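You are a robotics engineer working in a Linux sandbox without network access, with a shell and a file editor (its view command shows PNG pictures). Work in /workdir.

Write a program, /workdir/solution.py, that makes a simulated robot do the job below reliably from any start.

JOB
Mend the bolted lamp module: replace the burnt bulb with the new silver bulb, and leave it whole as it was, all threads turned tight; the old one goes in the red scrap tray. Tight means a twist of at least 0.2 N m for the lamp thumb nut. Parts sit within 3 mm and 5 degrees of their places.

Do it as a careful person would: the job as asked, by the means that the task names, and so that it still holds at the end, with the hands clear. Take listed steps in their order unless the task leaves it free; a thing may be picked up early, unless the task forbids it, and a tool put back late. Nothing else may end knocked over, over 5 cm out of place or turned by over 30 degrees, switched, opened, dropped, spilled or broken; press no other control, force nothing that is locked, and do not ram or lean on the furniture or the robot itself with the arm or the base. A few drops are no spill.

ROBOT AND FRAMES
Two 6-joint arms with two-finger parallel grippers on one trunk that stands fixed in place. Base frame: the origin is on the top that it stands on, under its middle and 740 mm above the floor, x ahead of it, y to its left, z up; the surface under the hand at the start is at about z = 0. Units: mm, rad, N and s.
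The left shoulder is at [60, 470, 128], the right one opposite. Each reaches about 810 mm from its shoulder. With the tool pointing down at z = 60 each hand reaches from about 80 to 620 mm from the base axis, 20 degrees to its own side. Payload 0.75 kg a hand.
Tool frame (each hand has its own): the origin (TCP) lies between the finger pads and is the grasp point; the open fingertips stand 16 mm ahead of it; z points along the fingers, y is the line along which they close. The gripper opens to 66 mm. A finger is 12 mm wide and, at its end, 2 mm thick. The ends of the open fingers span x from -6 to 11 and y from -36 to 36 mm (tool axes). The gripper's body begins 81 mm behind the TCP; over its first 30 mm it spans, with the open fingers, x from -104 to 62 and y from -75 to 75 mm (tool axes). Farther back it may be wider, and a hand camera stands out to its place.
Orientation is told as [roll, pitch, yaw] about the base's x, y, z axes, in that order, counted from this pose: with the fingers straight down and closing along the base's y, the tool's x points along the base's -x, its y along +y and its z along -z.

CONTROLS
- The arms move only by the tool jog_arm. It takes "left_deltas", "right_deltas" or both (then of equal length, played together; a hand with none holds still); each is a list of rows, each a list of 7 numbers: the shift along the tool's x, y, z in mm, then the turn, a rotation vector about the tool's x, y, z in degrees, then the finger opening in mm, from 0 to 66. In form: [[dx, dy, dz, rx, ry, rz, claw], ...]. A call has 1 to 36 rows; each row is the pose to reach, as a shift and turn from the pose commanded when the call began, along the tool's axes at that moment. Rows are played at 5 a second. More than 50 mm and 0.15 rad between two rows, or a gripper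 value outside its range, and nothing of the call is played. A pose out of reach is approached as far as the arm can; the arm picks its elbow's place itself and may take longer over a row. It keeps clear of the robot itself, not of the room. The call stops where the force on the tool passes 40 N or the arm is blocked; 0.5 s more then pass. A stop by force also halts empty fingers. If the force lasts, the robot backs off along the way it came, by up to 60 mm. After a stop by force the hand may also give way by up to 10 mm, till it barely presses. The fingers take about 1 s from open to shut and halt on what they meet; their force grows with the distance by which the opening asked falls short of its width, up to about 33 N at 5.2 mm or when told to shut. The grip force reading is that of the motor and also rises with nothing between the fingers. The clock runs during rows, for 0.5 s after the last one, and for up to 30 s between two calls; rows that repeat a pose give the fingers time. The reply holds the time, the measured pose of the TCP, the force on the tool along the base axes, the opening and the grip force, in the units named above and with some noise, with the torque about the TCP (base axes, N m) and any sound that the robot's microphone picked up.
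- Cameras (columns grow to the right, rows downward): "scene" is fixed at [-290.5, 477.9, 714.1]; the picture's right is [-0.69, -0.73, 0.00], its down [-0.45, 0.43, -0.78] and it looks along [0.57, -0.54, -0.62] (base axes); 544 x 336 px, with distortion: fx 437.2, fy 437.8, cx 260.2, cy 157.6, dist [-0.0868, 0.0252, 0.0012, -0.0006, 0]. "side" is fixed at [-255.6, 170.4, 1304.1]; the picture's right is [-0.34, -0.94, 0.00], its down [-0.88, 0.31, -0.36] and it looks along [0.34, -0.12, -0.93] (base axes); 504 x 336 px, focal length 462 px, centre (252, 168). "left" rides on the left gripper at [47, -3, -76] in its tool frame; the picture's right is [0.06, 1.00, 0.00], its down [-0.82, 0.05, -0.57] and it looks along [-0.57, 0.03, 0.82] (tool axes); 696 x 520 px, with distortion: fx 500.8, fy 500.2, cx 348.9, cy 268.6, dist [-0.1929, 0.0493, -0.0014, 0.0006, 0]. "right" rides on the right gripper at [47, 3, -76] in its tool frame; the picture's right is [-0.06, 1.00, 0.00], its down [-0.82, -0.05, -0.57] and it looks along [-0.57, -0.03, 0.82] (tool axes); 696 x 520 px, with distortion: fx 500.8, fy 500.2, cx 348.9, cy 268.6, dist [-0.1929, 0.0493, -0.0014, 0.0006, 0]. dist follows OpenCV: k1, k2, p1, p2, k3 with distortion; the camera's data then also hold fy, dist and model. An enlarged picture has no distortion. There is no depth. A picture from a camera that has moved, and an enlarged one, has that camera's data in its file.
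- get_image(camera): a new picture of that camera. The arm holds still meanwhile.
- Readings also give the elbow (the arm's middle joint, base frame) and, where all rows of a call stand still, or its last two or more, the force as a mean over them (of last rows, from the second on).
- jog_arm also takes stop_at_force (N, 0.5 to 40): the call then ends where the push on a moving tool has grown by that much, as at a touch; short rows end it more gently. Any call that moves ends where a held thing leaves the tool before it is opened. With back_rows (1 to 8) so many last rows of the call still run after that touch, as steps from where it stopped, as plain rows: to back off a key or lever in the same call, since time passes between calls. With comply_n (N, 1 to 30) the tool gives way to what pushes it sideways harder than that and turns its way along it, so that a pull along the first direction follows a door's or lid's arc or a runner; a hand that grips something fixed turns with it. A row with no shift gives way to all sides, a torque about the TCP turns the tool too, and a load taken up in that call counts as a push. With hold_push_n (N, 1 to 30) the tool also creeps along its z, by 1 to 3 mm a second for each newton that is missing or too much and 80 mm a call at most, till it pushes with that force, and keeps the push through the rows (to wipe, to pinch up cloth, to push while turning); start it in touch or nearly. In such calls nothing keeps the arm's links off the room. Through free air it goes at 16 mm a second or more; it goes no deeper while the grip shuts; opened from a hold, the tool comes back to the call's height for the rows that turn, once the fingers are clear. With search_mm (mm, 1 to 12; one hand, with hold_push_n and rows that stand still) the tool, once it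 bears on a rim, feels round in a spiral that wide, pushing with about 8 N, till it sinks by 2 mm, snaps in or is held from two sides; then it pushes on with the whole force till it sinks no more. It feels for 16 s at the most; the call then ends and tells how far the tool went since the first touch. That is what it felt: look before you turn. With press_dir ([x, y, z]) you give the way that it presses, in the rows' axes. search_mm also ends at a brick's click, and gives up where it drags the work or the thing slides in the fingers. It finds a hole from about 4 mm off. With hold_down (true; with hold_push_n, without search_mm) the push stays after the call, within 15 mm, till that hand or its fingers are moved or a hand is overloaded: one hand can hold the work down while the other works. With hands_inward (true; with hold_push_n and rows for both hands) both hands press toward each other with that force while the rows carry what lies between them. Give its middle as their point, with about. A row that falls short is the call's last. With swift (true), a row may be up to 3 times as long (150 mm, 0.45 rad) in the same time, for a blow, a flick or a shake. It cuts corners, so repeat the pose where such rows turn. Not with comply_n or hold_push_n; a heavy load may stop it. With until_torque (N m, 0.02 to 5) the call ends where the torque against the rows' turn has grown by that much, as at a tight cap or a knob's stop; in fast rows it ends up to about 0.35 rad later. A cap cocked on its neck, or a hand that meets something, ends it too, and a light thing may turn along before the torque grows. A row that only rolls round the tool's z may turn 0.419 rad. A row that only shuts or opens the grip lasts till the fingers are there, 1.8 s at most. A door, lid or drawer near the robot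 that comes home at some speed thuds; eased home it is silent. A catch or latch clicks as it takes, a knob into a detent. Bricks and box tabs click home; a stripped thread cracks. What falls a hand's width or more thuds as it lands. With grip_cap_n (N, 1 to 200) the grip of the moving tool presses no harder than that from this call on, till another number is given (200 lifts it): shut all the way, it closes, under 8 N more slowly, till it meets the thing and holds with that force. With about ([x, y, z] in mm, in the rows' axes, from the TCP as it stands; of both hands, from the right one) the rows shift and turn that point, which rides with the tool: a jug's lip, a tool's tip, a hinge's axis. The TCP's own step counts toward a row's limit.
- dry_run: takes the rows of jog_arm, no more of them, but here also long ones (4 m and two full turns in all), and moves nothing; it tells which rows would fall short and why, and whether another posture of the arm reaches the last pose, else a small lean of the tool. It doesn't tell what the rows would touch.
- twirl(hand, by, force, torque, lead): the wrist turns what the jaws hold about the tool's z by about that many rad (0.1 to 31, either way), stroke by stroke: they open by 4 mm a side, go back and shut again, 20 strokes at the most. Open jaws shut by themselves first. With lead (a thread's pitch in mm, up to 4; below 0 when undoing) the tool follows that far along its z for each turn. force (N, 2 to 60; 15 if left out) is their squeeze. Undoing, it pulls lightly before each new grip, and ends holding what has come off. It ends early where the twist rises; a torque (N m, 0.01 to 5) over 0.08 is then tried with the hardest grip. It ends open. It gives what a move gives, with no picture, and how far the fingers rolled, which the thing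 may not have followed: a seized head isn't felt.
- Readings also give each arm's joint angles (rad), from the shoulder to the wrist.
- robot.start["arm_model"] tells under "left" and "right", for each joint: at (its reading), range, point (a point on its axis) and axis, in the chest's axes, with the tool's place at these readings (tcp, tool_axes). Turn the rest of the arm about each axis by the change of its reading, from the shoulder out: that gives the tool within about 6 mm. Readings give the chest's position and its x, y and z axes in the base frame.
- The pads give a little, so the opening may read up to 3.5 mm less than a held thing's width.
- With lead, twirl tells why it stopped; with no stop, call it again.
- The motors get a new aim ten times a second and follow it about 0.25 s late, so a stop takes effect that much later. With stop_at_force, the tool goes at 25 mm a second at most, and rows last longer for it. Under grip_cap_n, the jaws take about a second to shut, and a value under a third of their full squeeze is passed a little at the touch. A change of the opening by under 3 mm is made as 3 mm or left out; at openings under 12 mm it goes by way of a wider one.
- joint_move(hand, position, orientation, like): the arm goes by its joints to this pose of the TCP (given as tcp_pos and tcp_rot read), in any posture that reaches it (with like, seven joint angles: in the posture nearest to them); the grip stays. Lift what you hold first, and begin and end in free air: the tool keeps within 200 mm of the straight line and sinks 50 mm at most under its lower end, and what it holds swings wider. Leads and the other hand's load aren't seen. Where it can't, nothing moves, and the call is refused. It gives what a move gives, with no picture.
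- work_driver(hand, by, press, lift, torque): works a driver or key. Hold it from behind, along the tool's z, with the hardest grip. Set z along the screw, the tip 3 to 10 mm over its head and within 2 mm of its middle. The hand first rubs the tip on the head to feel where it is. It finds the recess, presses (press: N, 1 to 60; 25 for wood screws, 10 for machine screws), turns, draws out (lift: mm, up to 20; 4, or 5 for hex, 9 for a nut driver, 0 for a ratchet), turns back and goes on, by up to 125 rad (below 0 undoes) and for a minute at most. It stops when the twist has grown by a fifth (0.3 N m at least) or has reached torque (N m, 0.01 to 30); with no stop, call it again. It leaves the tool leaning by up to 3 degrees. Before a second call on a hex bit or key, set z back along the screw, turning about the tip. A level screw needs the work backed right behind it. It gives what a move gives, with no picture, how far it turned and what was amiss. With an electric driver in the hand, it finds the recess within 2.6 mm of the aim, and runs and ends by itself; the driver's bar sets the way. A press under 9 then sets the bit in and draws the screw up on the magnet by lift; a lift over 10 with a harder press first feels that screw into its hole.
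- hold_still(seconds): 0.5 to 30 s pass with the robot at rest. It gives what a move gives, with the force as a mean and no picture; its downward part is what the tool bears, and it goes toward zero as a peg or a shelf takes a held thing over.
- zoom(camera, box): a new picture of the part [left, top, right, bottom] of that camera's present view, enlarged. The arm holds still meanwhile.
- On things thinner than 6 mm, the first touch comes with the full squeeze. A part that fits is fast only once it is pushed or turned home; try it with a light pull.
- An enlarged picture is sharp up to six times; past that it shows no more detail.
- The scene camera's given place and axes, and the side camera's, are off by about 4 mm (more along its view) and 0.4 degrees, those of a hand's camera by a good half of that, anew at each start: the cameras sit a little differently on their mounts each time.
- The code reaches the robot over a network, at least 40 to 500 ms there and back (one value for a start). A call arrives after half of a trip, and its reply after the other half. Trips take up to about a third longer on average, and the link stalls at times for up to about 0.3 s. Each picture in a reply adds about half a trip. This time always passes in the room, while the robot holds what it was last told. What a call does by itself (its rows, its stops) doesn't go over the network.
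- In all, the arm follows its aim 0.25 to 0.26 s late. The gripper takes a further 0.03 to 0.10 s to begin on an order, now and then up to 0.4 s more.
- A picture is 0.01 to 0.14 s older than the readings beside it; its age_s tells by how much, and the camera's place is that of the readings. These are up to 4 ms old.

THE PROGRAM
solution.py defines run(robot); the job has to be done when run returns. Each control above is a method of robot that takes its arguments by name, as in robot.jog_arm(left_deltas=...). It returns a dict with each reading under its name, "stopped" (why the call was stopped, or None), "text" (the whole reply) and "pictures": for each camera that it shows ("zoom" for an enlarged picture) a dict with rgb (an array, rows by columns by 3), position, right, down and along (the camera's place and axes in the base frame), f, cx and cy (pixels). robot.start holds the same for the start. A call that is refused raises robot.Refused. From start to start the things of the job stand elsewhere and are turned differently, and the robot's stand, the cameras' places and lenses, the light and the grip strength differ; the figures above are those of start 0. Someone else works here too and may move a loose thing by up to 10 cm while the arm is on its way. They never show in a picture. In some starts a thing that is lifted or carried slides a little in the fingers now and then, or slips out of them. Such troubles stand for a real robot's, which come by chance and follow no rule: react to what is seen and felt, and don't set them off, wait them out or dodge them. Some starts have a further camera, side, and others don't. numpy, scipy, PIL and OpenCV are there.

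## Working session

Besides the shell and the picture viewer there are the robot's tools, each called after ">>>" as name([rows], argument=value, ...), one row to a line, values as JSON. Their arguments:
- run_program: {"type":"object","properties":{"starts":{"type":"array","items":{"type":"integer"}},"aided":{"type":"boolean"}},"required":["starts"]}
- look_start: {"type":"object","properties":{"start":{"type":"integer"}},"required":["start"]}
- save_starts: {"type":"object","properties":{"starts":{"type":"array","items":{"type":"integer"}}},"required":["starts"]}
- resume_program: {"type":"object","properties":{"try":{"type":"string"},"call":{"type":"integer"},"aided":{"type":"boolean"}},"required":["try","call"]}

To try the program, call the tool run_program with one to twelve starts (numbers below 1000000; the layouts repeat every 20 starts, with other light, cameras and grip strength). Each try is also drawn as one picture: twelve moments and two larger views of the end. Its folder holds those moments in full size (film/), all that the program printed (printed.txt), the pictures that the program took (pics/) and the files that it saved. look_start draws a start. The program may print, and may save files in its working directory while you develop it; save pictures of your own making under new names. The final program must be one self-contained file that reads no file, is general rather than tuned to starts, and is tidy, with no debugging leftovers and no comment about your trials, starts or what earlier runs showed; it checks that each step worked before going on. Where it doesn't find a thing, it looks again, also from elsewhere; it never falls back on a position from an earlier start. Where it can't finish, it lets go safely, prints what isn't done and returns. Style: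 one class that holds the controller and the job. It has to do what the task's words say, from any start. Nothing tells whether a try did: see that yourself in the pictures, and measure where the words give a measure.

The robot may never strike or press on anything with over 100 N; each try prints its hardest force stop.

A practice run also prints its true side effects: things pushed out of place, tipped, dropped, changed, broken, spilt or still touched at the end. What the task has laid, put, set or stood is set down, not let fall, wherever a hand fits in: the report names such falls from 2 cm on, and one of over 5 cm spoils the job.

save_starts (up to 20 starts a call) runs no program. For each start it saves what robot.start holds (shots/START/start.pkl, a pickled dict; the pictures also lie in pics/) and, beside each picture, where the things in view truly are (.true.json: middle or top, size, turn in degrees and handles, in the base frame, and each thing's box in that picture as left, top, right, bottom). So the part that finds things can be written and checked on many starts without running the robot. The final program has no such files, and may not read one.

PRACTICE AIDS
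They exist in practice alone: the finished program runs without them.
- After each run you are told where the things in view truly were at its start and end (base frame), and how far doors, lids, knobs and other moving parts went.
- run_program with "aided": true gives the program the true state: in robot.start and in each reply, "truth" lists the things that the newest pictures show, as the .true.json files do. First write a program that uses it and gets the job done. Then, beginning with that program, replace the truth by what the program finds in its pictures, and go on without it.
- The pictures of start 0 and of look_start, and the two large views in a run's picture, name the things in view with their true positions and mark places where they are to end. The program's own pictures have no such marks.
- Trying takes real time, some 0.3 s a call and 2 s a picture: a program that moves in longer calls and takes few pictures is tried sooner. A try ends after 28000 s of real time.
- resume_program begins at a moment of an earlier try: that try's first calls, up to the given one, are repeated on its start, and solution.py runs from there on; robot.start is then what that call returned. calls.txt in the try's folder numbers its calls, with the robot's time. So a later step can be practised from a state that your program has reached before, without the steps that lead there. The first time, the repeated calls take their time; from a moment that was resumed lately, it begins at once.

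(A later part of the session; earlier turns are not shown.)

```bash
cd /workdir && cat dev/vis.py
```

```text
from contextlib import suppress
from functools import lru_cache
from itertools import product
from types import SimpleNamespace

import cv2
import numpy as np
from scipy.spatial import ConvexHull
from scipy.spatial.transform import Rotation

DOWN = np.diag([-1.0, 1.0, -1.0])       # the tool's axes with the fingers straight down


# ---------------------------------------------------------------- poses

def pose(position=(0, 0, 0), turn=None):
    """A 4 x 4 pose from a position and a rotation matrix."""
    out = np.eye(4)
    out[:3, 3] = position
    if turn is not None:
        out[:3, :3] = turn
    return out


def rot(axes, degrees):
    return Rotation.from_euler(axes, degrees, degrees=True).as_matrix()


def nudge(x):
    """The pose made of a shift x[:3] (mm) and a rotation vector x[3:] (degrees)."""
    return pose(x[:3], Rotation.from_rotvec(x[3:], degrees=True).as_matrix())


def unnudge(T):
    return np.r_[T[:3, 3], Rotation.from_matrix(T[:3, :3]).as_rotvec(degrees=True)]


def inv(T):
    return pose(-T[:3, :3].T @ T[:3, 3], T[:3, :3].T)


def carry(T, points):
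    return np.asarray(points, float) @ T[:3, :3].T + T[:3, 3]


def difference(a, b):
    """Shift and turn, in base axes, that lead from pose a to pose b."""
    return np.r_[b[:3, 3] - a[:3, 3], Rotation.from_matrix(b[:3, :3] @ a[:3, :3].T).as_rotvec(degrees=True)]


def shifted(T, x):
    """Pose T moved by a shift, and perhaps a turn about its own origin, in base axes."""
    turn = Rotation.from_rotvec(x[3:], degrees=True).as_matrix() if len(x) == 6 else np.eye(3)
    return pose(T[:3, 3] + x[:3], turn @ T[:3, :3])


def raised(T, height):
    return shifted(T, (0, 0, height))


def spun(T, degrees):
    """Pose T turned about its own z."""
    return T @ pose(turn=rot('z', degrees))


def upright(position, yaw=0.0, pitch=0.0):
    """The pose of a tool that points down."""
    return pose(position, rot('yz', (pitch, yaw)) @ DOWN)


def yaw_of(tool):
    return np.degrees(np.arctan2(-tool[0, 1], tool[1, 1]))


def lean_of(T):
    return np.degrees(np.arccos(np.clip(T[2, 2], -1, 1)))


def stands(T):
    return lean_of(T) < 8


def levelled(T, height=None):
    """Pose T without its lean, and perhaps at another height."""
    return pose((T[0, 3], T[1, 3], T[2, 3] if height is None else height), rot('z', yaw_of(T)))


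def stance(tool):
    """A tool's pose as its position, its tilt from straight down (about x and y) and its yaw before that tilt."""
    axis = np.array([tool[1, 2], -tool[0, 2], 0])
    tilt = axis * (180 - lean_of(tool)) / max(np.linalg.norm(axis), 1e-9)
    return np.r_[tool[:3, 3], tilt[:2], yaw_of(shifted(tool, np.r_[0, 0, 0, -tilt]))]


def from_stance(x):
    return shifted(upright(x[:3], x[5]), (0, 0, 0, x[3], x[4], 0))


# ---------------------------------------------------------------- shapes
# A shape holds sampled edges (point, tangent), lathed walls whose outline depends on the view
# (x, y, z, radius, slope), and convex solids (rows of outward normal and offset) that hide edges.

def shape(edges=(), walls=(), solids=()):
    return dict(edges=np.reshape(edges, (-1, 6)), walls=np.reshape(walls, (-1, 5)), solids=list(solids))


def join(*parts):
    return shape(np.vstack([p['edges'] for p in parts]), np.vstack([p['walls'] for p in parts]),
                 [s for p in parts for s in p['solids']])


def lines(corners, step=2.0, closed=True):
    corners = np.array(corners, float)
    ends = np.roll(corners, -1, axis=0)
    edges = []
    for a, b in list(zip(corners, ends))[:None if closed else -1]:
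        length = np.linalg.norm(b - a)
        count = max(1, round(length / step))
        edges += [np.r_[a + (b - a) * (k + 0.5) / count, (b - a) / length] for k in range(count)]
    return shape(edges)


def rectangle(xs, ys, z, step=2.0):
    return lines([(xs[0], ys[0], z), (xs[1], ys[0], z), (xs[1], ys[1], z), (xs[0], ys[1], z)], step)


def ring(radius, z, at=(0, 0), step=1.5):
    a = np.linspace(0, 2 * np.pi, max(8, round(2 * np.pi * radius / step)), endpoint=False)
    c, s, zero = np.cos(a), np.sin(a), 0 * a
    return shape(np.c_[at[0] + radius * c, at[1] + radius * s, z + zero, -s, c, zero])


def hull(points):
    return shape(solids=[np.unique(ConvexHull(points).equations.round(5), axis=0)])


def slab(xs, ys, zs):
    return hull([(x, y, z) for x in xs for y in ys for z in zs])


def block(corners, step=2.0):
    """The convex body with these corners, and its edges."""
    corners = np.array(corners, float)
    body = hull(corners)
    on = np.abs(corners @ body['solids'][0][:, :3].T + body['solids'][0][:, 3]) < 1e-3
    pairs = np.argwhere(np.triu(on.astype(int) @ on.T >= 2, 1))
    return join(body, *[lines(corners[pair], step, False) for pair in pairs])


def box(xs, ys, zs, step=2.0, bevel=0.0):
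    corners = np.array([(x, y, z) for x in xs for y in ys for z in zs], float)
    inward = np.sign(corners.mean(0) - corners) * bevel
    return block(np.vstack([corners + inward * (1 - axis) for axis in np.eye(3)]) if bevel else corners, step)


def lathe(profile, at=(0, 0), step=1.5):
    """A convex turned body from (radius, z) pairs that rise in z."""
    walls = []
    for (r0, z0), (r1, z1) in zip(profile, profile[1:]):
        count = max(1, round(np.hypot(r1 - r0, z1 - z0) / step))
        walls += [(*at, z0 + (z1 - z0) * t, r0 + (r1 - r0) * t, (r1 - r0) / (z1 - z0))
                  for t in (np.arange(count) + 0.5) / count]
    angles = np.linspace(0, 2 * np.pi, 16, endpoint=False)
    corners = [(at[0] + r * np.cos(a), at[1] + r * np.sin(a), z) for r, z in profile for a in angles]
    return join(shape(walls=walls), hull(corners))


def drum(radius, zs, at=(0, 0), step=1.5):
    return join(lathe([(radius, zs[0]), (radius, zs[1])], at, step), *[ring(radius, z, at, step) for z in zs])


def lowest(body, T):
    return carry(T, body['edges'][:, :3])[:, 2].min()


# ---------------------------------------------------------------- pictures

NO_MATCH = SimpleNamespace(move=np.eye(4), score=0.0, count=0, information=np.zeros((6, 6)))
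RAY_STEP = 0.008
RAYS = np.stack(np.meshgrid(np.arange(-0.76, 0.76, RAY_STEP), np.arange(-0.56, 0.54, RAY_STEP), 1.0), -1)[:, :, 0]
TINTS = 100                             # the bins along each side of a table of tints


def project(picture, points):
    """Pixels of points given in the camera's frame."""
    depth = np.maximum(points[..., 2], 1.0)
    a, b = points[..., 0] / depth, points[..., 1] / depth
    if 'dist' in picture:
        k1, k2, p1, p2, k3 = picture['dist']
        rr = np.minimum(a * a + b * b, 1.5)
        gain = 1 + rr * (k1 + rr * (k2 + rr * k3))
        a, b = (a * gain + 2 * p1 * a * b + p2 * (rr + 2 * a * a),
                b * gain + p1 * (rr + 2 * b * b) + 2 * p2 * a * b)
    return np.stack([picture['f'] * a + picture['cx'], picture.get('fy', picture['f']) * b + picture['cy']], -1)


def camera_pose(picture):
    axes = np.array([picture['right'], picture['down'], picture['along']], float).T
    return pose(picture['position'], Rotation.from_matrix(axes).as_matrix())


def within(picture, points):
    """Which points (camera frame) fall inside the picture."""
    pixels = project(picture, points)
    return (((pixels > 4) & (pixels < np.array(picture['rgb'].shape[1::-1]) - 5)).all(-1)
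            & (points[..., 2] > 0) & (np.hypot(points[..., 0], points[..., 1]) < 1.2 * points[..., 2]))


def colours(picture, points):
    """The colours that the picture shows at these points (camera frame)."""
    if 'smooth' not in picture:
        picture['smooth'] = cv2.blur(np.float32(picture['rgb']), (5, 5)) + 8
    cell = np.clip(np.rint(project(picture, points)), 0, np.array(picture['rgb'].shape[1::-1]) - 1).astype(int)
    return picture['smooth'][cell[..., 1], cell[..., 0]]


def tints(picture, points):
    """The shares of red and blue at these points, with the table's colour taken for white, as indices of bins."""
    colour = colours(picture, points) / picture['table']
    return tuple((TINTS * colour[..., k] / colour.sum(-1)).astype(int) for k in (0, 2))


def palette(picture, points):
    """How often each tint occurs at these points."""
    table = np.zeros((TINTS, TINTS))
    np.add.at(table, tints(picture, points), 1 / max(len(points), 1))
    return cv2.GaussianBlur(table, (0, 0), 1.0)


def hidden(points, bodies, margin=0.0):
    """Which points (camera frame) lie behind the solids of the bodies: (shape, pose in the camera's frame)."""
    out = np.zeros(len(points), bool)
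    for body, T in bodies:
        back = inv(T)
        eye, ends = back[:3, 3], carry(back, points)
        for planes in body['solids']:
            start = planes[:, :3] @ eye + planes[:, 3] - margin
            rise = (ends - eye) @ planes[:, :3].T
            t = -start / np.where(np.abs(rise) < 1e-9, 1e-9, rise)
            enter = np.where(rise < 0, t, 0).max(1)
            leave = np.where(rise > -1e-9, t, 1).min(1)
            out |= np.maximum(enter, 0) < np.minimum(leave, 1)
    return out


def distance(points, bodies):
    """About how far each point is from the nearest solid of the bodies."""
    return np.min([(carry(inv(T), points) @ planes[:, :3].T + planes[:, 3]).max(1)
                   for body, T in bodies for planes in body['solids']], axis=0)


def outline(picture, bodies, blockers=()):
    """Points and tangents (camera frame) of the bodies' edges that the camera sees."""
    points, tangents = [], []
    for body, T in bodies:
        edges = [body['edges']]
        x, y, z, radius, slope = body['walls'].T
        eye = inv(T)[:3, 3]
        cosine = (radius + slope * (eye[2] - z)) / np.maximum(np.hypot(eye[0] - x, eye[1] - y), 1e-6)
        for side in (-1, 1):
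            a = np.arctan2(eye[1] - y, eye[0] - x) + side * np.arccos(np.clip(cosine, -1, 1))
            c, s = np.cos(a), np.sin(a)
            edges.append(np.c_[x + radius * c, y + radius * s, z, slope * c, slope * s, 1 + 0 * a][np.abs(cosine) < 0.9])
        edges = np.vstack(edges)
        points.append(carry(T, edges[:, :3]))
        tangents.append(edges[:, 3:] @ T[:3, :3].T)
    points, tangents = np.vstack(points), np.vstack(tangents)
    length = np.linalg.norm(project(picture, points + tangents) - project(picture, points), axis=1)
    keep = (points[:, 2] > 20) & within(picture, points) & (length * points[:, 2] > 0.25 * picture['f'])
    points, tangents = points[keep], tangents[keep]
    keep = ~hidden(points, bodies, -0.08) & ~hidden(points, blockers, 1.0)
    return points[keep], tangents[keep]


def edge_normals(picture, points, tangents):
    pixels = project(picture, points)
    along = project(picture, points + 0.1 * tangents) - pixels
    along /= np.maximum(np.linalg.norm(along, axis=-1, keepdims=True), 1e-9)
    return pixels, np.stack([-along[..., 1], along[..., 0]], -1)


def toned(picture):
    """The picture with its darks opened up, and the level of its grain."""
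    if 'toned' not in picture:
        tone = cv2.GaussianBlur(np.float32(picture['rgb'] / 255.0) ** 0.75 * 255, (0, 0), 0.6)
        picture['toned'] = tone
        picture['grain'] = float(np.median(np.linalg.norm(np.diff(cv2.blur(tone, (1, 5)), axis=1), axis=2)))
    return picture['toned'], picture['grain']


def edge_candidates(picture, pixels, normals, reach):
    """Offsets along the normals at which the colour changes fastest, and how clear each is (0 to 1)."""
    tone, grain = toned(picture)
    offsets = np.arange(-reach - 1, reach + 1.01, 0.5)
    along = np.c_[normals[:, 1], -normals[:, 0]]
    profile = 0
    for shift in (-2, -1, 0, 1, 2):
        grid = np.float32((pixels + shift * along)[:, None] + offsets[None, :, None] * normals[:, None])
        profile = profile + cv2.remap(tone, grid, None, cv2.INTER_LINEAR, borderMode=cv2.BORDER_REPLICATE) / 5
    slope = np.linalg.norm(profile[:, 2:] - profile[:, :-2], axis=2)
    left, mid, right = slope[:, :-2], slope[:, 1:-1], slope[:, 2:]
    place = offsets[2:-2] + 0.25 * np.clip((left - right) / np.minimum(left - 2 * mid + right, -1e-6), -1, 1)
    excess = np.maximum(mid - 2.0 * grain, 0) * ((mid >= left) & (mid > right))
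    clear = excess / (excess + 3.0 + 2.0 * grain)
    best = np.argsort(-clear, axis=1)[:, :6]
    return np.take_along_axis(place, best, 1), np.take_along_axis(clear, best, 1)


def fit(picture, bodies, frame, spread, blockers=(), start=None, reach=(8, 4, 2.5)):
    """Move the bodies, given in a frame that is given in the camera's, until their edges lie on the picture's.

    spread is how far (mm and degrees, in that frame) they may plausibly be off. Returns the move, the share
    of the edges that were found (score), their points and number (count) and what they tell about the move (information).
    """
    spread = np.maximum(np.asarray(spread, float), 1e-3)
    move = np.eye(4) if start is None else start
    for width in reach:
        T = frame @ move
        points, tangents = outline(picture, [(b, T @ B) for b, B in bodies], blockers)
        if len(points) < 12:
            return NO_MATCH
        pixels, normals = edge_normals(picture, points, tangents)
        place, clear = edge_candidates(picture, pixels, normals, width + 1)
        local = carry(inv(T), points)
        base = project(picture, points)
        slopes = np.stack([((project(picture, carry(T @ nudge(0.01 * e), local)) - base) * normals).sum(1) * 100
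                           for e in np.eye(6)], 1)
        step, offset = np.zeros(6), unnudge(move)
        for blur in np.geomspace(width / 2, max(width / 5, 0.55), 8):
            miss = place - (slopes @ step)[:, None]
            near = clear ** 2 * np.exp(-0.5 * (miss / blur) ** 2)
            weight = near / (near.sum(1, keepdims=True) + 0.08) / (3 * blur ** 2)
            information = slopes.T @ (slopes * weight.sum(1)[:, None])
            step = np.linalg.solve(information + np.diag(spread ** -2),
                                   slopes.T @ (weight * place).sum(1) - offset / spread ** 2)
        move = move @ nudge(step)
    miss = place - (slopes @ step)[:, None]
    score = float((clear * np.exp(-0.5 * (miss / 0.9) ** 2)).max(1).mean())
    return SimpleNamespace(move=move, score=score, points=points, count=len(points), information=information)


def edge_maps(picture, slack):
    """For eight directions: how clear an edge of that direction is within slack pixels."""
    key = ('maps', slack)
    if key not in picture:
        tone, grain = toned(picture)
        tone = cv2.GaussianBlur(tone, (0, 0), 0.8)
        gx, gy = (cv2.Sobel(tone, -1, 1 - k, k, scale=0.125) for k in (0, 1))
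        xx, xy, yy = (gx * gx).sum(2), (gx * gy).sum(2), (gy * gy).sum(2)
        excess = np.maximum(np.sqrt(np.hypot(xx - yy, 2 * xy)) - 1.5 * grain, 0)
        clear, angle = excess / (excess + 3.0 + 1.5 * grain), np.arctan2(2 * xy, xx - yy)
        disc = cv2.getStructuringElement(cv2.MORPH_ELLIPSE, (2 * slack + 1,) * 2)
        maps = [cv2.dilate(clear * np.maximum(np.cos(angle - k * np.pi / 4), 0) ** 3, disc) for k in range(8)]
        picture[key] = np.pad(np.stack([cv2.GaussianBlur(m, (0, 0), slack / 2) for m in maps]), ((0, 0), (1, 1), (1, 1)))
    return picture[key]


def direction(normals):
    """Which of the eight edge maps goes with each normal."""
    return np.rint(np.arctan2(normals[..., 1], normals[..., 0]) * 8 / np.pi).astype(int) % 8


def lattice(spans, steps):
    """All moves on a grid: per axis (shift, then turn) a half span and a step."""
    axes = [np.arange(-(s // d), s // d + 1) * d if s else [0.0] for s, d in zip(spans, steps)]
    return np.stack(np.meshgrid(*axes, indexing='ij'), -1).reshape(-1, 6)


def search(picture, bodies, frame, moves, spread, blockers=(), slack=3, tries=5):
    """Like fit, but begun from the most promising of many moves (rows as for nudge)."""
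    points, tangents = outline(picture, [(b, frame @ B) for b, B in bodies], blockers)
    if len(points) < 12:
        return NO_MATCH
    pick = np.linspace(0, len(points) - 1, min(len(points), 160)).astype(int)
    local, heading = carry(inv(frame), points[pick]), tangents[pick] @ frame[:3, :3]
    maps = edge_maps(picture, slack)
    scores, middles = [], []
    for chunk in np.array_split(moves, len(moves) // 2000 + 1):
        turns = np.float32(frame[:3, :3] @ Rotation.from_rotvec(chunk[:, 3:], degrees=True).as_matrix()).transpose(0, 2, 1)
        pixels, normals = edge_normals(picture, np.float32(local) @ turns + np.float32(carry(frame, chunk[:, :3]))[:, None],
                                       np.float32(heading) @ turns)
        cell = np.clip(np.rint(pixels) + 1, 0, (maps.shape[2] - 1, maps.shape[1] - 1)).astype(int)
        scores.append(maps[direction(normals), cell[..., 1], cell[..., 0]].mean(1))
        middles.append(pixels[:, ::20])
    scores, middles = np.concatenate(scores), np.concatenate(middles)
    results = []
    for _ in range(tries):
        best = np.argmax(scores)
        if scores[best] <= 0:
            break
        results.append(fit(picture, bodies, frame, spread, blockers, nudge(moves[best]), (2 * slack + 2, 5, 3, 2.5)))
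        scores[np.linalg.norm(middles - middles[best], axis=2).mean(1) < 1.5 * slack] = 0
    return max(results, key=lambda r: r.score * min(r.count, len(points)), default=NO_MATCH)


def scan(picture, body, frames, span, slack=4):
    """For each of many poses of a body (camera frame): (how well it matches when slid by up to span mm, slid so)."""
    maps, found = edge_maps(picture, slack), []
    for T in frames:
        points, tangents = outline(picture, [(body, T)])
        if len(points) < 24:
            continue
        pick = np.linspace(0, len(points) - 1, 64).astype(int)
        pixels, normals = edge_normals(picture, points[pick], tangents[pick])
        middle = points.mean(0)
        scale = np.linalg.norm(np.diff(project(picture, middle + [(0, 0, 0), (0, 1, 0)]), axis=0))
        slides = np.arange(-span * scale, span * scale, slack - 1)
        rows, columns = (np.clip(np.rint(pixels[:, 1 - k, None] + slides) + 1, 0, maps.shape[k + 1] - 1).astype(int) for k in (0, 1))
        scores = maps[direction(normals)[:, None, None], rows[:, :, None], columns[:, None, :]].mean(0)
        row, column = np.unravel_index(np.argmax(scores), scores.shape)
        found.append(((scores.max() - scores.mean()) * len(points) ** 0.25, shifted(T, (slides[column] / scale, slides[row] / scale, 0))))
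    return sorted(found, key=lambda pair: -pair[0])
```

```bash
cd /workdir && cat dev/models.py && sed -n 1,420p dev/ctl.py
```

```text
from vis import *

# ---------------------------------------------------------------- the things, in mm
# The module's frame lies on the table under its middle, y through the studs. A part's lies under its foot.

STUDS = (-42.0, 42.0)
STUD_TOP = 80.5
TAB = 25.0                              # how far the plates' tabs stand from their middle
STUD_LEDGES = (STUD_TOP, 69.0)          # a stud's tip, and the shoulder under its thread


def plate(hole, tab, height):
    """The clamp or the shield: a plate with a middle hole, two stud holes and two tabs to hold it by."""
    gap = 0.8 * hole
    return join(shape(box((-26, 26), (-53, 53), (0, 2.7))['edges']), ring(hole, 2.7), *[ring(4.05, 2.7, (0, y)) for y in STUDS],
                *[slab((-26, 26), (gap * side, 53 * side), (0, 2.7)) for side in (-1, 1)],
                *[slab((gap * side, 26 * side), (-53, 53), (0, 2.7)) for side in (-1, 1)],
                *[box((x - 1, x + 1), (-tab, tab), (2.7, height)) for x in (-TAB, TAB)])


BASE = join(
    box((-55, 55), (-85, 85), (0, 5.9), 3, 1.5),
    *[ring(4.2, 8.1, (x, y), 3) for x in (-43, 43) for y in (-73, 73)],
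    lines([(-53.5, 45, 6), (-35.9, 45, 6), (-35.9, -45, 6), (-53.5, -45, 6)], 3, False),
    box((-33, 33), (-55, 55), (5.7, 24), 3, 3), slab((-34.5, 34.5), (-26, 26), (6, 21)),
    box((-11.8, 11.8), (-68, -54), (8, 21.9), 3, 1.2), ring(21, 24),
    *[slab(*spans, (24, 30)) for side in ((-28, -25.5), (25.5, 28)) for spans in ((side, (-28, 28)), ((-28, 28), side))],
    *[join(drum(7.8, (24, 28.7), (0, y), 4), lathe([(3, 28.7), (3, 79.5), (2, STUD_TOP)], (0, y), 1),
           ring(2, STUD_TOP, (0, y), 0.8)) for y in STUDS])
SHIELD = join(plate(11.15, 17.8, 15),
              *[rectangle((-17.1, 17.1), (y - 1.05, y + 1.05), 2.7, 3) for y in (-26, -21, -16, 16, 21, 26)])
CLAMP = plate(21.6, 30, 17)
NUT = join(drum(12.7, (11.1, 22)), drum(6.9, (0, 11.1)), *[ring(3.15, z, step=0.5) for z in (0, 22)])
SLEEVE = join(drum(7.5, (0, 32), step=1), *[ring(3.7, z, step=0.7) for z in (0, 32)])
BULB = join(box((-25, 25), (-25, 25), (0, 5.5)), ring(20, 5.5, step=3),
            lathe([(20, 5.5), (19.5, 12.7), (17.4, 19.9), (14.2, 27.2), (7.9, 34.4)]),
            drum(8.5, (34.4, 55)), drum(2.9, (55, 58)))
TRAY = join(*[rectangle((-half, half), (-half, half), z, 4) for half, z in ((64.1, 0), (61.5, 4), (64.6, 35), (62, 35))],
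            *[slab(*spans, (0, 35)) for side in ((-64, -62), (62, 64)) for spans in ((side, (-64, 64)), ((-64, 64), side))],
            slab((-64, 64), (-64, 64), (0, 4)))
POST = join(lathe([(25, 0), (25, 900)]), lathe([(45, 0), (45, 60)]))
ARM_BASE = lathe([(105, 0), (105, 170)])


@lru_cache(None)
def fingers(gap):
    """Both fingers in the tool's frame: their outline near the tips, and their bulk."""
    parts = []
    for side in (-1, 1):
        def at(*points):
            return [(x, side * (y + gap / 2), z) for x, y, z in points]
        bump = [(16 + 11.5 * np.cos(a), y, -50 + 11.5 * np.sin(a)) for a in np.arange(12) * np.pi / 6 for y in (5.5, 27)]
        parts += [lines(at((8.6, -0.07, 16), (-1.4, -0.14, 16)), 1.0, False),
                  lines(at((-1.4, -0.14, 16), (-23.4, 6.04, -44)), 2.5, False),
                  lines(at((8.6, 1.29, 16), (17.15, 22.08, -29)), 2.5, False),
                  hull(at((8.4, 0.1, 15.8), (-1.2, 0.1, 15.8), (8.4, 1.1, 15.8), (-1.2, 1.1, 15.8), (16.9, 4.9, -29),
                          (16.9, 21.8, -29), (-29, 8, -60), (-29, 36, -60), (20, 8, -60), (20, 34, -60))),
                  hull(at(*bump, (20, 5.5, -75), (20, 45, -75), (0, 45, -60)))]
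    return join(*parts)


@lru_cache(None)
def hand_points(gap):
    """Points on the outside of the fingers, the camera, the gripper's body and the wrist, in the tool's frame."""
    finger = [(x, gap / 2 + 1.5 + 0.46 * up, 16 - up) for up in range(0, 67, 6) for x in (-1.5 - 0.37 * up, 8.5 + 0.25 * up)]
    body = [(55, 10, -75), (62, 10, -85), (-60, 22, -100), (-104, 22, -102), (-115, 22, -125),
            *[(x, y, -100) for x in (-25, 25) for y in (40, 75)], *[(x, 32, z) for x in (-32, 32) for z in (-190, -240)]]
    return np.array([(x, side * y, z) for side in (-1, 1) for x, y, z in finger + body])
from vis import *
from models import *


def thing(name, body, height, reach, period, width=0, opening=0, pinches=(), tipping=0, seat=(0, 0, 0), ledges=()):
    """A loose thing, and what is known of it.

    reach: its radius; period: the turn that leaves it the same (0 if round); width, opening: how wide it is where it is
    gripped and how wide the fingers come; pinches: the heights at which they may grip, the best first; tipping: the lean
    from which it falls back on its foot; seat: its place in the module; ledges: where it may catch on its way in.
    """
    return SimpleNamespace(name=name, body=body, height=height, reach=reach, period=period, width=width, opening=opening,
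                           pinches=pinches, tipping=tipping, seat=pose(seat), ledges=ledges, pose=None, lost=False,
                           askew=False, palette=np.zeros((TINTS, TINTS)), attempts=[])


# ---------------------------------------------------------------- planning

JOINTS = [0, 1, 3, 4, 5, 6]             # the six of the seven listed joints that move
JERK = np.array([0.1, 0.08, 0.2, 0.15, 0.18, 0.18])     # degrees: how far each joint may miss a small step
OPEN, SHUT = 66.0, 0.0
PAD = 8.0                               # how far the middle of the pads lies ahead of the TCP
CRUISE = 99.0                           # the height at which things and fingertips clear the module
THREAD = 6.2                            # how far a nut goes down from the start of its thread
TIGHT = 0.31                            # N m: the 0.2 that the job asks for and a margin for the reading
BEARABLE = 6000.0                       # the highest cost of a plan that is still carried out
LOCAL_SPREAD = np.array([0.8, 0.8, 0.8, 0.3, 0.3, 0.3])
PLAY = np.array([0.7, 0.7, 0.7, 0.5, 0.5, 0.5])         # how far the parts' play may mislead about the module's pose
CELL = 4.0
TABLE = np.stack(np.meshgrid(np.arange(0, 600, CELL), np.arange(-540, 540, CELL), 0.0, indexing='ij'), -1)[:, :, 0]


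def disc(radius):
    return cv2.getStructuringElement(cv2.MORPH_ELLIPSE, (2 * round(radius / CELL) + 1,) * 2)


def count_around(cells, kernel):
    return cv2.filter2D(np.float32(cells), -1, np.float32(kernel), borderType=cv2.BORDER_CONSTANT)


def table_distance(bodies):
    """About how far each cell of the table is from the bodies."""
    return distance(TABLE.reshape(-1, 3) + (0, 0, 2), bodies).reshape(TABLE.shape[:2])


def crowding(points, bodies):
    """A cost for points that come close to the bodies."""
    room = distance(points, bodies)
    return (np.maximum(8 - room, 0) ** 2 + 100 * np.maximum(1.5 - room, 0) ** 2).sum()


def cheapest(options, extra, limit=BEARABLE):
    """The best of the (cost, option) pairs once extra(option, what it may cost at most) is added; option None if none."""
    best = limit, None
    for cost, option in sorted(options, key=lambda pair: pair[0]):
        if cost >= best[0]:
            break
        cost += extra(option, best[0] - cost)
        if cost < best[0]:
            best = cost, option
    return best


def aloft(tool, part=None, hold=None):
    """The tool's pose, raised if need be, so that the hand and what it holds clear the module."""
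    low = carry(tool, hand_points(OPEN))[:, 2].min()
    return raised(tool, max(0, CRUISE - (min(low, lowest(part.body, tool @ hold)) if part else low)))


def middle_of(part):
    return carry(part.pose, (0, 0, part.height / 2))


def footing(part):
    """The part's pose, without a lean that is too small to be sure of, and not below the table."""
    T = levelled(part.pose) if stands(part.pose) else part.pose
    return raised(T, max(0, -lowest(part.body, T)))


def in_the_way(picture, bodies):
    """The fingers, what they hold and these bodies, in the frame of the camera that took the picture."""
    return picture['hand'] + [(body, picture['view'] @ T) for body, T in bodies]


def inside(picture, match):
    """Points within the matched outline that the hand does not hide."""
    points = 0.7 * match.points + 0.3 * match.points.mean(0)
    return points[~hidden(points, picture['hand'], 1.0)]


def likeness(picture, part, points):
    """How much more (0 to 1) the colours at these points are like the part's than like the rest of the picture's."""
    if 'palette' not in picture:
        picture['palette'] = palette(picture, RAYS[::2, ::2].reshape(-1, 3) * 900)
    own = part.palette / part.palette.sum() if part.palette.any() else 5 * picture['palette']
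    return (own / (own + picture['palette'] + 1e-4))[tints(picture, points)] ** 2


def evidence(picture, part, match):
    """How much a match speaks for the part being there, by its edges and its colours."""
    if match.score < 0.42:
        return 0.0
    return (match.score - 0.3) * np.sqrt(match.count) * min(1, 0.3 + likeness(picture, part, inside(picture, match)).mean())


def attitudes(part):
    """A grid of the turns that a thing may have come to rest in."""
    leans = [0] if part.body is TRAY else range(0, 91 if part.body is SLEEVE else 181, 18)
    return [rot('zyz', (spin - heading, lean, heading)) for lean in leans
            for heading in np.linspace(0, 360, max(1, round(20 * np.sin(np.radians(lean)))), endpoint=False)
            for spin in np.arange(0, part.period or 1, 500 / part.reach)]


def holds(part, straight):
    """The ways to hold the part as it lies: (a cost, its pose in the tool's frame). The straighter, the cheaper."""
    T = footing(part)
    if stands(T):
        level, pitches, grips = -yaw_of(T), [0] if straight else range(-40, 41, 8), [(part.pinches[0], 0)]
    else:
        level, pitches, grips = np.degrees(np.arctan2(T[2, 1], T[2, 0])), range(-180, 180, 5), product(part.pinches, (0, 4))
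    spins = (-90, 90) if part.period == 180 else level + np.arange(0, 360, 15)
    ways = [(10 * (abs(pitch) + shallow + part.pinches[0] - pinch), upright((0, 0, pinch), spin, pitch) @ pose((0, 0, -shallow)))
            for (pinch, shallow), spin, pitch in product(grips, spins, pitches)]
    if part.period == 180:
        ways += [(1000 + 10 * (abs(pitch) + roll), pose((side * TAB, 0, part.height - 1), rot('y', side * roll)) @ upright((0, 0, 0), spin, pitch))
                 for side, roll, spin, pitch in product((-1, 1), (0, 10, 20), spins, range(-24, 25, 8))]
    for cost, pads in ways:
        if (T @ pads)[2, 2] < -0.57 and abs((T @ pads)[2, 1]) < 0.6:
            yield cost + 300 * abs((T @ pads)[2, 1]), pose((0, 0, PAD)) @ inv(pads)


def by_tab(hold):
    """Whether a plate is held by one tab only, as it is where there is no room to reach round both."""
    return abs(hold[1, 3]) > TAB / 2


def width_in(part, hold):
    return 2 if by_tab(hold) else part.width


def opening_for(part, hold):
    return 16 if by_tab(hold) else part.opening


def stand_off(tool):
    """The tool's pose drawn back along its fingers, to where it sees what lies between them from clear above."""
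    return tool @ pose((0, 0, -np.clip(CRUISE + 25 - tool[2, 3], 45, 100 * tool[2, 2] ** 2 + 20)))


class Setback(Exception):
    """A step went wrong in a way that may be put right."""


class LampMender:
    def __init__(self, robot):
        self.robot = robot
        self.reading = dict(robot.start)
        self.arms = [self.new_arm(side) for side in ('left', 'right')]
        self.nuts = [thing('thumb nut', NUT, 22, 13, 0, 25.4, 40, (17, 13), 16, (0, y, 67.7), STUD_LEDGES[:1]) for y in STUDS]
        self.shield = thing('heat shield', SHIELD, 15, 59, 180, 52, OPEN, (10, 5, 1.5), 80, (0, 0, 65), STUD_LEDGES)
        self.sleeves = [thing('spacer sleeve', SLEEVE, 32, 8, 0, 15, 32, (24,), 16, (0, y, 33), STUD_LEDGES) for y in STUDS]
        self.clamp = thing('bulb clamp', CLAMP, 17, 59, 180, 52, OPEN, (12, 7, 2), 80, (0, 0, 30), STUD_LEDGES)
        self.old_bulb = thing('burnt bulb', BULB, 58, 35, 90, 17, 36, (47,), 32, (0, 0, 24), (30,))
        self.new_bulb = thing('new bulb', BULB, 58, 35, 90, 17, 36, (47,), 32, (0, 0, 24), (30,))
        self.tray = thing('scrap tray', TRAY, 35, 92, 90)
        self.cover = [self.clamp, *self.sleeves, self.shield, *self.nuts]
        self.things = [self.old_bulb, *self.cover, self.new_bulb, self.tray]
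        self.module = None
        self.bare = np.zeros(TABLE.shape[:2], bool)
        self.seen = np.zeros(TABLE.shape[:2], bool)
        self.obstacles = []
        self.idle_twists = []

    # ------------------------------------------------------------ arms and readings

    def new_arm(self, side):
        model, chest = self.reading['arm_model'][side], np.array(self.reading['chest position'])
        axes = np.array(model['axis'])[JOINTS]
        arm = SimpleNamespace(
            side=side, sign=1 if side == 'left' else -1, at=np.degrees(model['at'])[JOINTS],
            limits=np.degrees(model['range'])[JOINTS], pivots=np.array(model['point'])[JOINTS] + chest,
            axes=axes / np.linalg.norm(axes, axis=1)[:, None],
            zero=pose(model['tcp'] + chest, Rotation.from_matrix(np.transpose(model['tool_axes'])).as_matrix()),
            error=np.zeros(15), doubt=np.diag(np.r_[4, 1.5, 2, 2.5, 2.5, 3, 30, 20, 2, LOCAL_SPREAD] ** 2),
            table_colour=np.ones(3), grip=OPEN, q=None, held=None, hold=None, resting=False, placed=False)
        self.read_arm(arm)
        sag, play = self.give(arm, arm.q)
        arm.aim = self.forward(arm, arm.q + sag + play * (0, 0.8, 0, 0, 0, 0))[0]
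        picture = self.reading['pictures'][side]
        arm.mount = inv(self.forward(arm, arm.q)[0]) @ camera_pose(picture)
        match = search(picture, [(fingers(OPEN), pose())], inv(arm.mount),
                       lattice((9, 6, 10, 0, 0, 0), (0.5, 0.5, 1, 1, 1, 1)), (4, 4, 4, 0.25, 0.25, 0.25))
        arm.mount = inv(match.move) @ arm.mount
        return arm

    @staticmethod
    def forward(arm, q):
        """The tool's pose at joint angles q (degrees), and its shift and turn per degree of each joint."""
        turns = Rotation.from_rotvec(arm.axes * (q - arm.at)[:, None], degrees=True).as_matrix()
        T, pivots, axes = np.eye(4), [], []
        for pivot, axis, turn in zip(arm.pivots, arm.axes, turns):
            pivots.append(carry(T, pivot))
            axes.append(T[:3, :3] @ axis)
            T = T @ pose(pivot - turn @ pivot, turn)
        T = T @ arm.zero
        return T, np.vstack([np.radians(np.cross(axes, T[:3, 3] - pivots)).T, np.transpose(axes)])

    def read_arm(self, arm):
        q = np.degrees(self.reading[arm.side + '_joint angles'])[JOINTS]
        read = pose(self.reading[arm.side + '_tcp_pos'],
                    Rotation.from_euler('xyz', self.reading[arm.side + '_tcp_rot']).as_matrix() @ DOWN)
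        T, jacobian = self.forward(arm, q)
        weight = np.array([0.05] * 3 + [0.02] * 3) ** -2
        q = q + np.linalg.solve(jacobian.T * weight @ jacobian + 0.02 ** -2 * np.eye(6),
                                jacobian.T * weight @ difference(T, read))
        if arm.q is not None:
            keep = np.r_[np.ones(9), np.full(6, np.exp(-np.abs(q - arm.q).sum() / 60))]
            arm.error = arm.error * keep
            arm.doubt = arm.doubt * np.outer(keep, keep) + np.diag((1 - keep ** 2) * np.r_[np.zeros(9), LOCAL_SPREAD ** 2])
        arm.q, arm.gap = q, self.reading[arm.side + '_finger_gap']

    def call(self, name, **arguments):
        try:
            reply = getattr(self.robot, name)(**arguments)
        except self.robot.Refused as refusal:
            raise Setback(f'the robot refused a call: {refusal}') from refusal
        if 'time' in reply:
            self.reading.update(reply)
            for arm in self.arms:
                self.read_arm(arm)
        return reply

    def tool(self, arm):
        """Where the tool truly is."""
        return shifted(self.forward(arm, arm.q + arm.error[:6])[0], arm.error[9:] + np.r_[arm.error[6:9], 0, 0, 0])

    def camera(self, arm):
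        return self.tool(arm) @ arm.mount

    def joints_for(self, arm, goal, q):
        """The joint readings, next to q, at which the tool truly is at the goal; None if there are none."""
        goal = shifted(goal, -arm.error[9:] - np.r_[arm.error[6:9], 0, 0, 0])
        for _ in range(30):
            T, jacobian = self.forward(arm, q + arm.error[:6])
            miss = difference(T, goal)
            if np.abs(miss).max() < 0.005:
                return q
            step = np.linalg.solve(jacobian.T @ jacobian + 1e-4 * np.eye(6), jacobian.T @ miss)
            q = q + step * min(1, 25 / np.abs(step).max())
        return None

    def reaches(self, arm, goal):
        """Whether the arm gets to the goal with its elbow and wrist still bent and no joint near its end."""
        wrist = carry(goal @ inv(arm.zero), arm.pivots[4])
        if not 150 < np.linalg.norm(wrist - arm.pivots[1] - arm.error[6:9]) < 610 or abs(stance(goal)[5]) > 125:
            return False
        q = self.joints_for(arm, goal, np.r_[60, 10, 80, 0, 90, 60 + arm.sign * stance(goal)[5]])
        return (q is not None and q[2] > 38 and q[4] > 15 and abs(q[3]) < 110
                and (q > arm.limits[:, 0] + 3).all() and (q < arm.limits[:, 1] - 3).all())

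    @staticmethod
    def stretch(arm, place):
        return np.linalg.norm(place[..., :2] - arm.pivots[0, :2], axis=-1)

    def learn_error(self, arm, seen, noise):
        """Kalman step on the joints' offsets, the base's shift and a local remainder, from a seen tool pose."""
        effect = np.c_[self.forward(arm, arm.q + arm.error[:6])[1], np.eye(6)[:, :3], np.eye(6)]
        gain = arm.doubt @ effect.T @ np.linalg.inv(effect @ arm.doubt @ effect.T + noise)
        before = arm.error
        for _ in range(3):
            arm.error = before + gain @ (difference(self.tool(arm), seen) + effect @ (arm.error - before))
        arm.doubt = arm.doubt - gain @ effect @ arm.doubt + np.diag(np.r_[np.zeros(9), 0.1 * LOCAL_SPREAD ** 2])

    # ------------------------------------------------------------ motion

    def give(self, arm, q):
        """Per joint (degrees): how far gravity holds it off its command, and how far friction does."""
        lever = self.forward(arm, q)[1][2]
        return np.array([0, 0.164, 0.066, 0, 0, 0]) * lever, np.array([0.18, 0.17 + 0.115 * abs(lever[1]), 0.46, 0.2, 0.26, 0.24])

    def play_rows(self, arm, aims, grips, **options):
        """Send the aims (poses as the robot reads them). Returns why the robot stopped, or None."""
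        arm.grip, stopped = grips[-1], None
        for k in range(0, len(aims), 36):
            rows = [[*map(float, unnudge(inv(arm.aim) @ aim)), float(grip)]
                    for aim, grip in zip(aims[k:k + 36], grips[k:k + 36])]
            before = self.tool(arm)
            stopped = self.call('jog_arm', **{arm.side + '_deltas': rows}, **options)['stopped']
            arm.aim = aims[k:k + 36][-1]
            if stopped:
                arm.aim = self.forward(arm, arm.q + self.give(arm, arm.q)[0])[0]
            if arm.held and (arm.gap < width_in(arm.held, arm.hold) - 6 or 'left the tool' in (stopped or '')):
                part, arm.held = arm.held, None
                part.pose = (self.tool(arm) if stopped else before) @ arm.hold
                self.miss(part)
            if stopped:
                break
        return stopped

    def jaws(self, arm, opening):
        self.play_rows(arm, [arm.aim] * 2, [opening] * 2)

    def glide(self, arm, *goals, speed=130.0, touching=False):
        """Move the tool through the goals in straight lines, leading each joint by its friction and sag."""
        T, path = self.tool(arm), [arm.q]
        for goal in goals:
            way = difference(T, goal)
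            count = int(np.ceil(max(np.linalg.norm(way[:3]) / (speed / 5), np.linalg.norm(way[3:]) / 6, len(goals) == 1) - 0.01))
            for share in np.arange(1, count + 1) / max(count, 1):
                path.append(self.joints_for(arm, shifted(T, way * share), path[-1]))
                if path[-1] is None:
                    raise Setback('a pose is out of reach')
            T = goal
        if len(path) == 1:
            return
        steps = np.diff(path, axis=0)
        heading = np.clip(steps * len(steps) / 0.03, -1, 1)
        gives = [self.give(arm, q) for q in path]
        commands = [q + sag + play * h for q, (sag, play), h in zip(path, gives, np.vstack([heading[:1], heading]))]
        commands += [commands[-1]] * 2 + [path[-1] + gives[-1][0]]
        aims = [arm.aim]
        for aim in (self.forward(arm, q)[0] for q in commands):
            way = difference(aims[-1], aim)
            count = 1 + int(max(np.linalg.norm(way[:3]) / 48, np.linalg.norm(way[3:]) / 8.3))
            aims += [shifted(aims[-1], way * (k + 1) / count) for k in range(count)]
        stopped = self.play_rows(arm, aims[1:], [arm.grip] * len(aims[1:]))
        if not touching:
            if stopped:
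                raise Setback('the arm was stopped on its way')
            moved = (np.abs(arm.q - path[max(0, len(path) - 4)]) > 0.1) & (np.abs(heading[-1]) == 1)
            arm.aim = self.forward(arm, commands[-1] - 0.4 * (path[-1] - arm.q) * moved)[0]

    def settle(self, arm, goal, tolerance=1.0, tries=4):
        """Edge up to a goal close by. A joint that is moved at all jerks, so each try moves as few as will do."""
        allowed = np.array([tolerance, tolerance, 1.2, 1.0, 1.0, 1.0])

        def outcome(joints):
            change = effect * joints @ np.linalg.lstsq(effect * joints, miss, rcond=None)[0]
            return ((change - miss) ** 2).sum() + ((effect * joints * JERK) ** 2).sum(), change
        for _ in range(tries):
            miss = difference(self.tool(arm), goal) / allowed
            if np.hypot(*miss[:2]) < 1 and np.abs(miss[2:]).max() < 1:
                return
            effect = self.forward(arm, arm.q + arm.error[:6])[1] / allowed[:, None]
            _, change = min((outcome(joints) for joints in product((0, 1), repeat=6) if any(joints)), key=lambda pair: pair[0])
            self.glide(arm, shifted(self.tool(arm), change * allowed), speed=50)

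    def travel(self, arm, goal):
        """Go to the goal, once the other arm is out of the way."""
        for other in self.arms:
            if other is not arm:
                self.rest(other)
        arm.resting = False
        self.cross(arm, goal)

    def cross(self, arm, goal):
        """Go to the goal up, across and down, bowing round what is too tall to pass over."""
        start, end = stance(self.tool(arm)), stance(goal)
        legs = 1 + int(max(np.linalg.norm((end - start)[:3]) / 50, np.linalg.norm((end - start)[3:]) / 17))
        bulk = np.vstack([hand_points(OPEN), *([carry(arm.hold, arm.held.body['edges'][::10, :3])] if arm.held else [])])

        def route(bow):
            return [aloft(shifted(from_stance(start + (end - start) * share), (bow * np.sin(np.pi * share), 0, 0)), arm.held, arm.hold)
                    for share in np.linspace(0, 1, legs + 1)]

        def cost(bow):
            return abs(bow) + crowding(np.vstack([carry(T, bulk) for T in route(bow)]), self.own_bulk() + self.obstacles)
        self.glide(arm, *route(min((0, -30, 30, -60), key=cost)), goal)

    def rest(self, arm):
        if not arm.resting:
            self.cross(arm, upright((230, 380 * arm.sign, 250)))
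            arm.resting = True

    # ------------------------------------------------------------ seeing

    def standing(self):
        """The things that lie at known places."""
        return [part for part in self.things if part.pose is not None and not part.lost and not self.holder(part)]

    def scenery(self, *without):
        """The module and the things that lie at known places, as bodies in the base frame."""
        return [(BASE, self.module)] * (self.module is not None) + [
            (part.body, part.pose) for part in self.standing() if not any(part is other for other in without)]

    def own_bulk(self):
        """The robot's post and the feet of its arms, as bodies in the base frame."""
        feet = [(arm.pivots[0] + arm.error[6:9]) * (1, 1, 0) for arm in self.arms]
        return [(POST, pose(np.mean([arm.error[6:9] for arm in self.arms], axis=0))), *[(ARM_BASE, pose(foot)) for foot in feet]]

    def label(self, arm, picture):
        """Note on a new picture what is known of its camera's pose, of the hand in it and of the table's colour."""
        held = [(arm.held.body, inv(arm.mount) @ arm.hold)] if arm.held else []
        picture.update(view=inv(self.camera(arm)), hand=[(fingers(round(arm.gap)), inv(arm.mount)), *held], table=arm.table_colour)
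        return picture

    def snap(self, arm):
        return self.label(arm, self.call('get_image', camera=arm.side)['pictures'][arm.side])

    def look(self, arm):
        """A new picture, from which the pose of a held part and that of the tool are corrected."""
        picture = self.snap(arm)
        if arm.held:
            self.see_hold(arm, picture)
        if self.module is not None:
            self.see_module(arm, self.label(arm, picture))
        return self.label(arm, picture)

    def whole_module(self):
        return [(BASE, pose())] + [(part.body, part.seat) for part in (self.old_bulb, *self.cover)]

    def see_module(self, arm, picture):
        """Correct the knowledge of the tool's pose by the module's edges. Returns whether they were seen.

        The parts in it make the match sure, but they have some play; the base's own edges then make it exact.
        """
        frame, parts = picture['view'] @ self.module, [part for part in self.standing() if self.seated(part)]
        bodies, blockers = [(BASE, pose())] + [(part.body, part.seat) for part in parts], in_the_way(picture, self.scenery(*parts)[1:])
        if arm.placed:
            match = search(picture, bodies, frame, lattice((4, 4, 0, 0, 0, 0), np.ones(6)), (3, 3, 3, 1, 1, 1), blockers, tries=2)
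```

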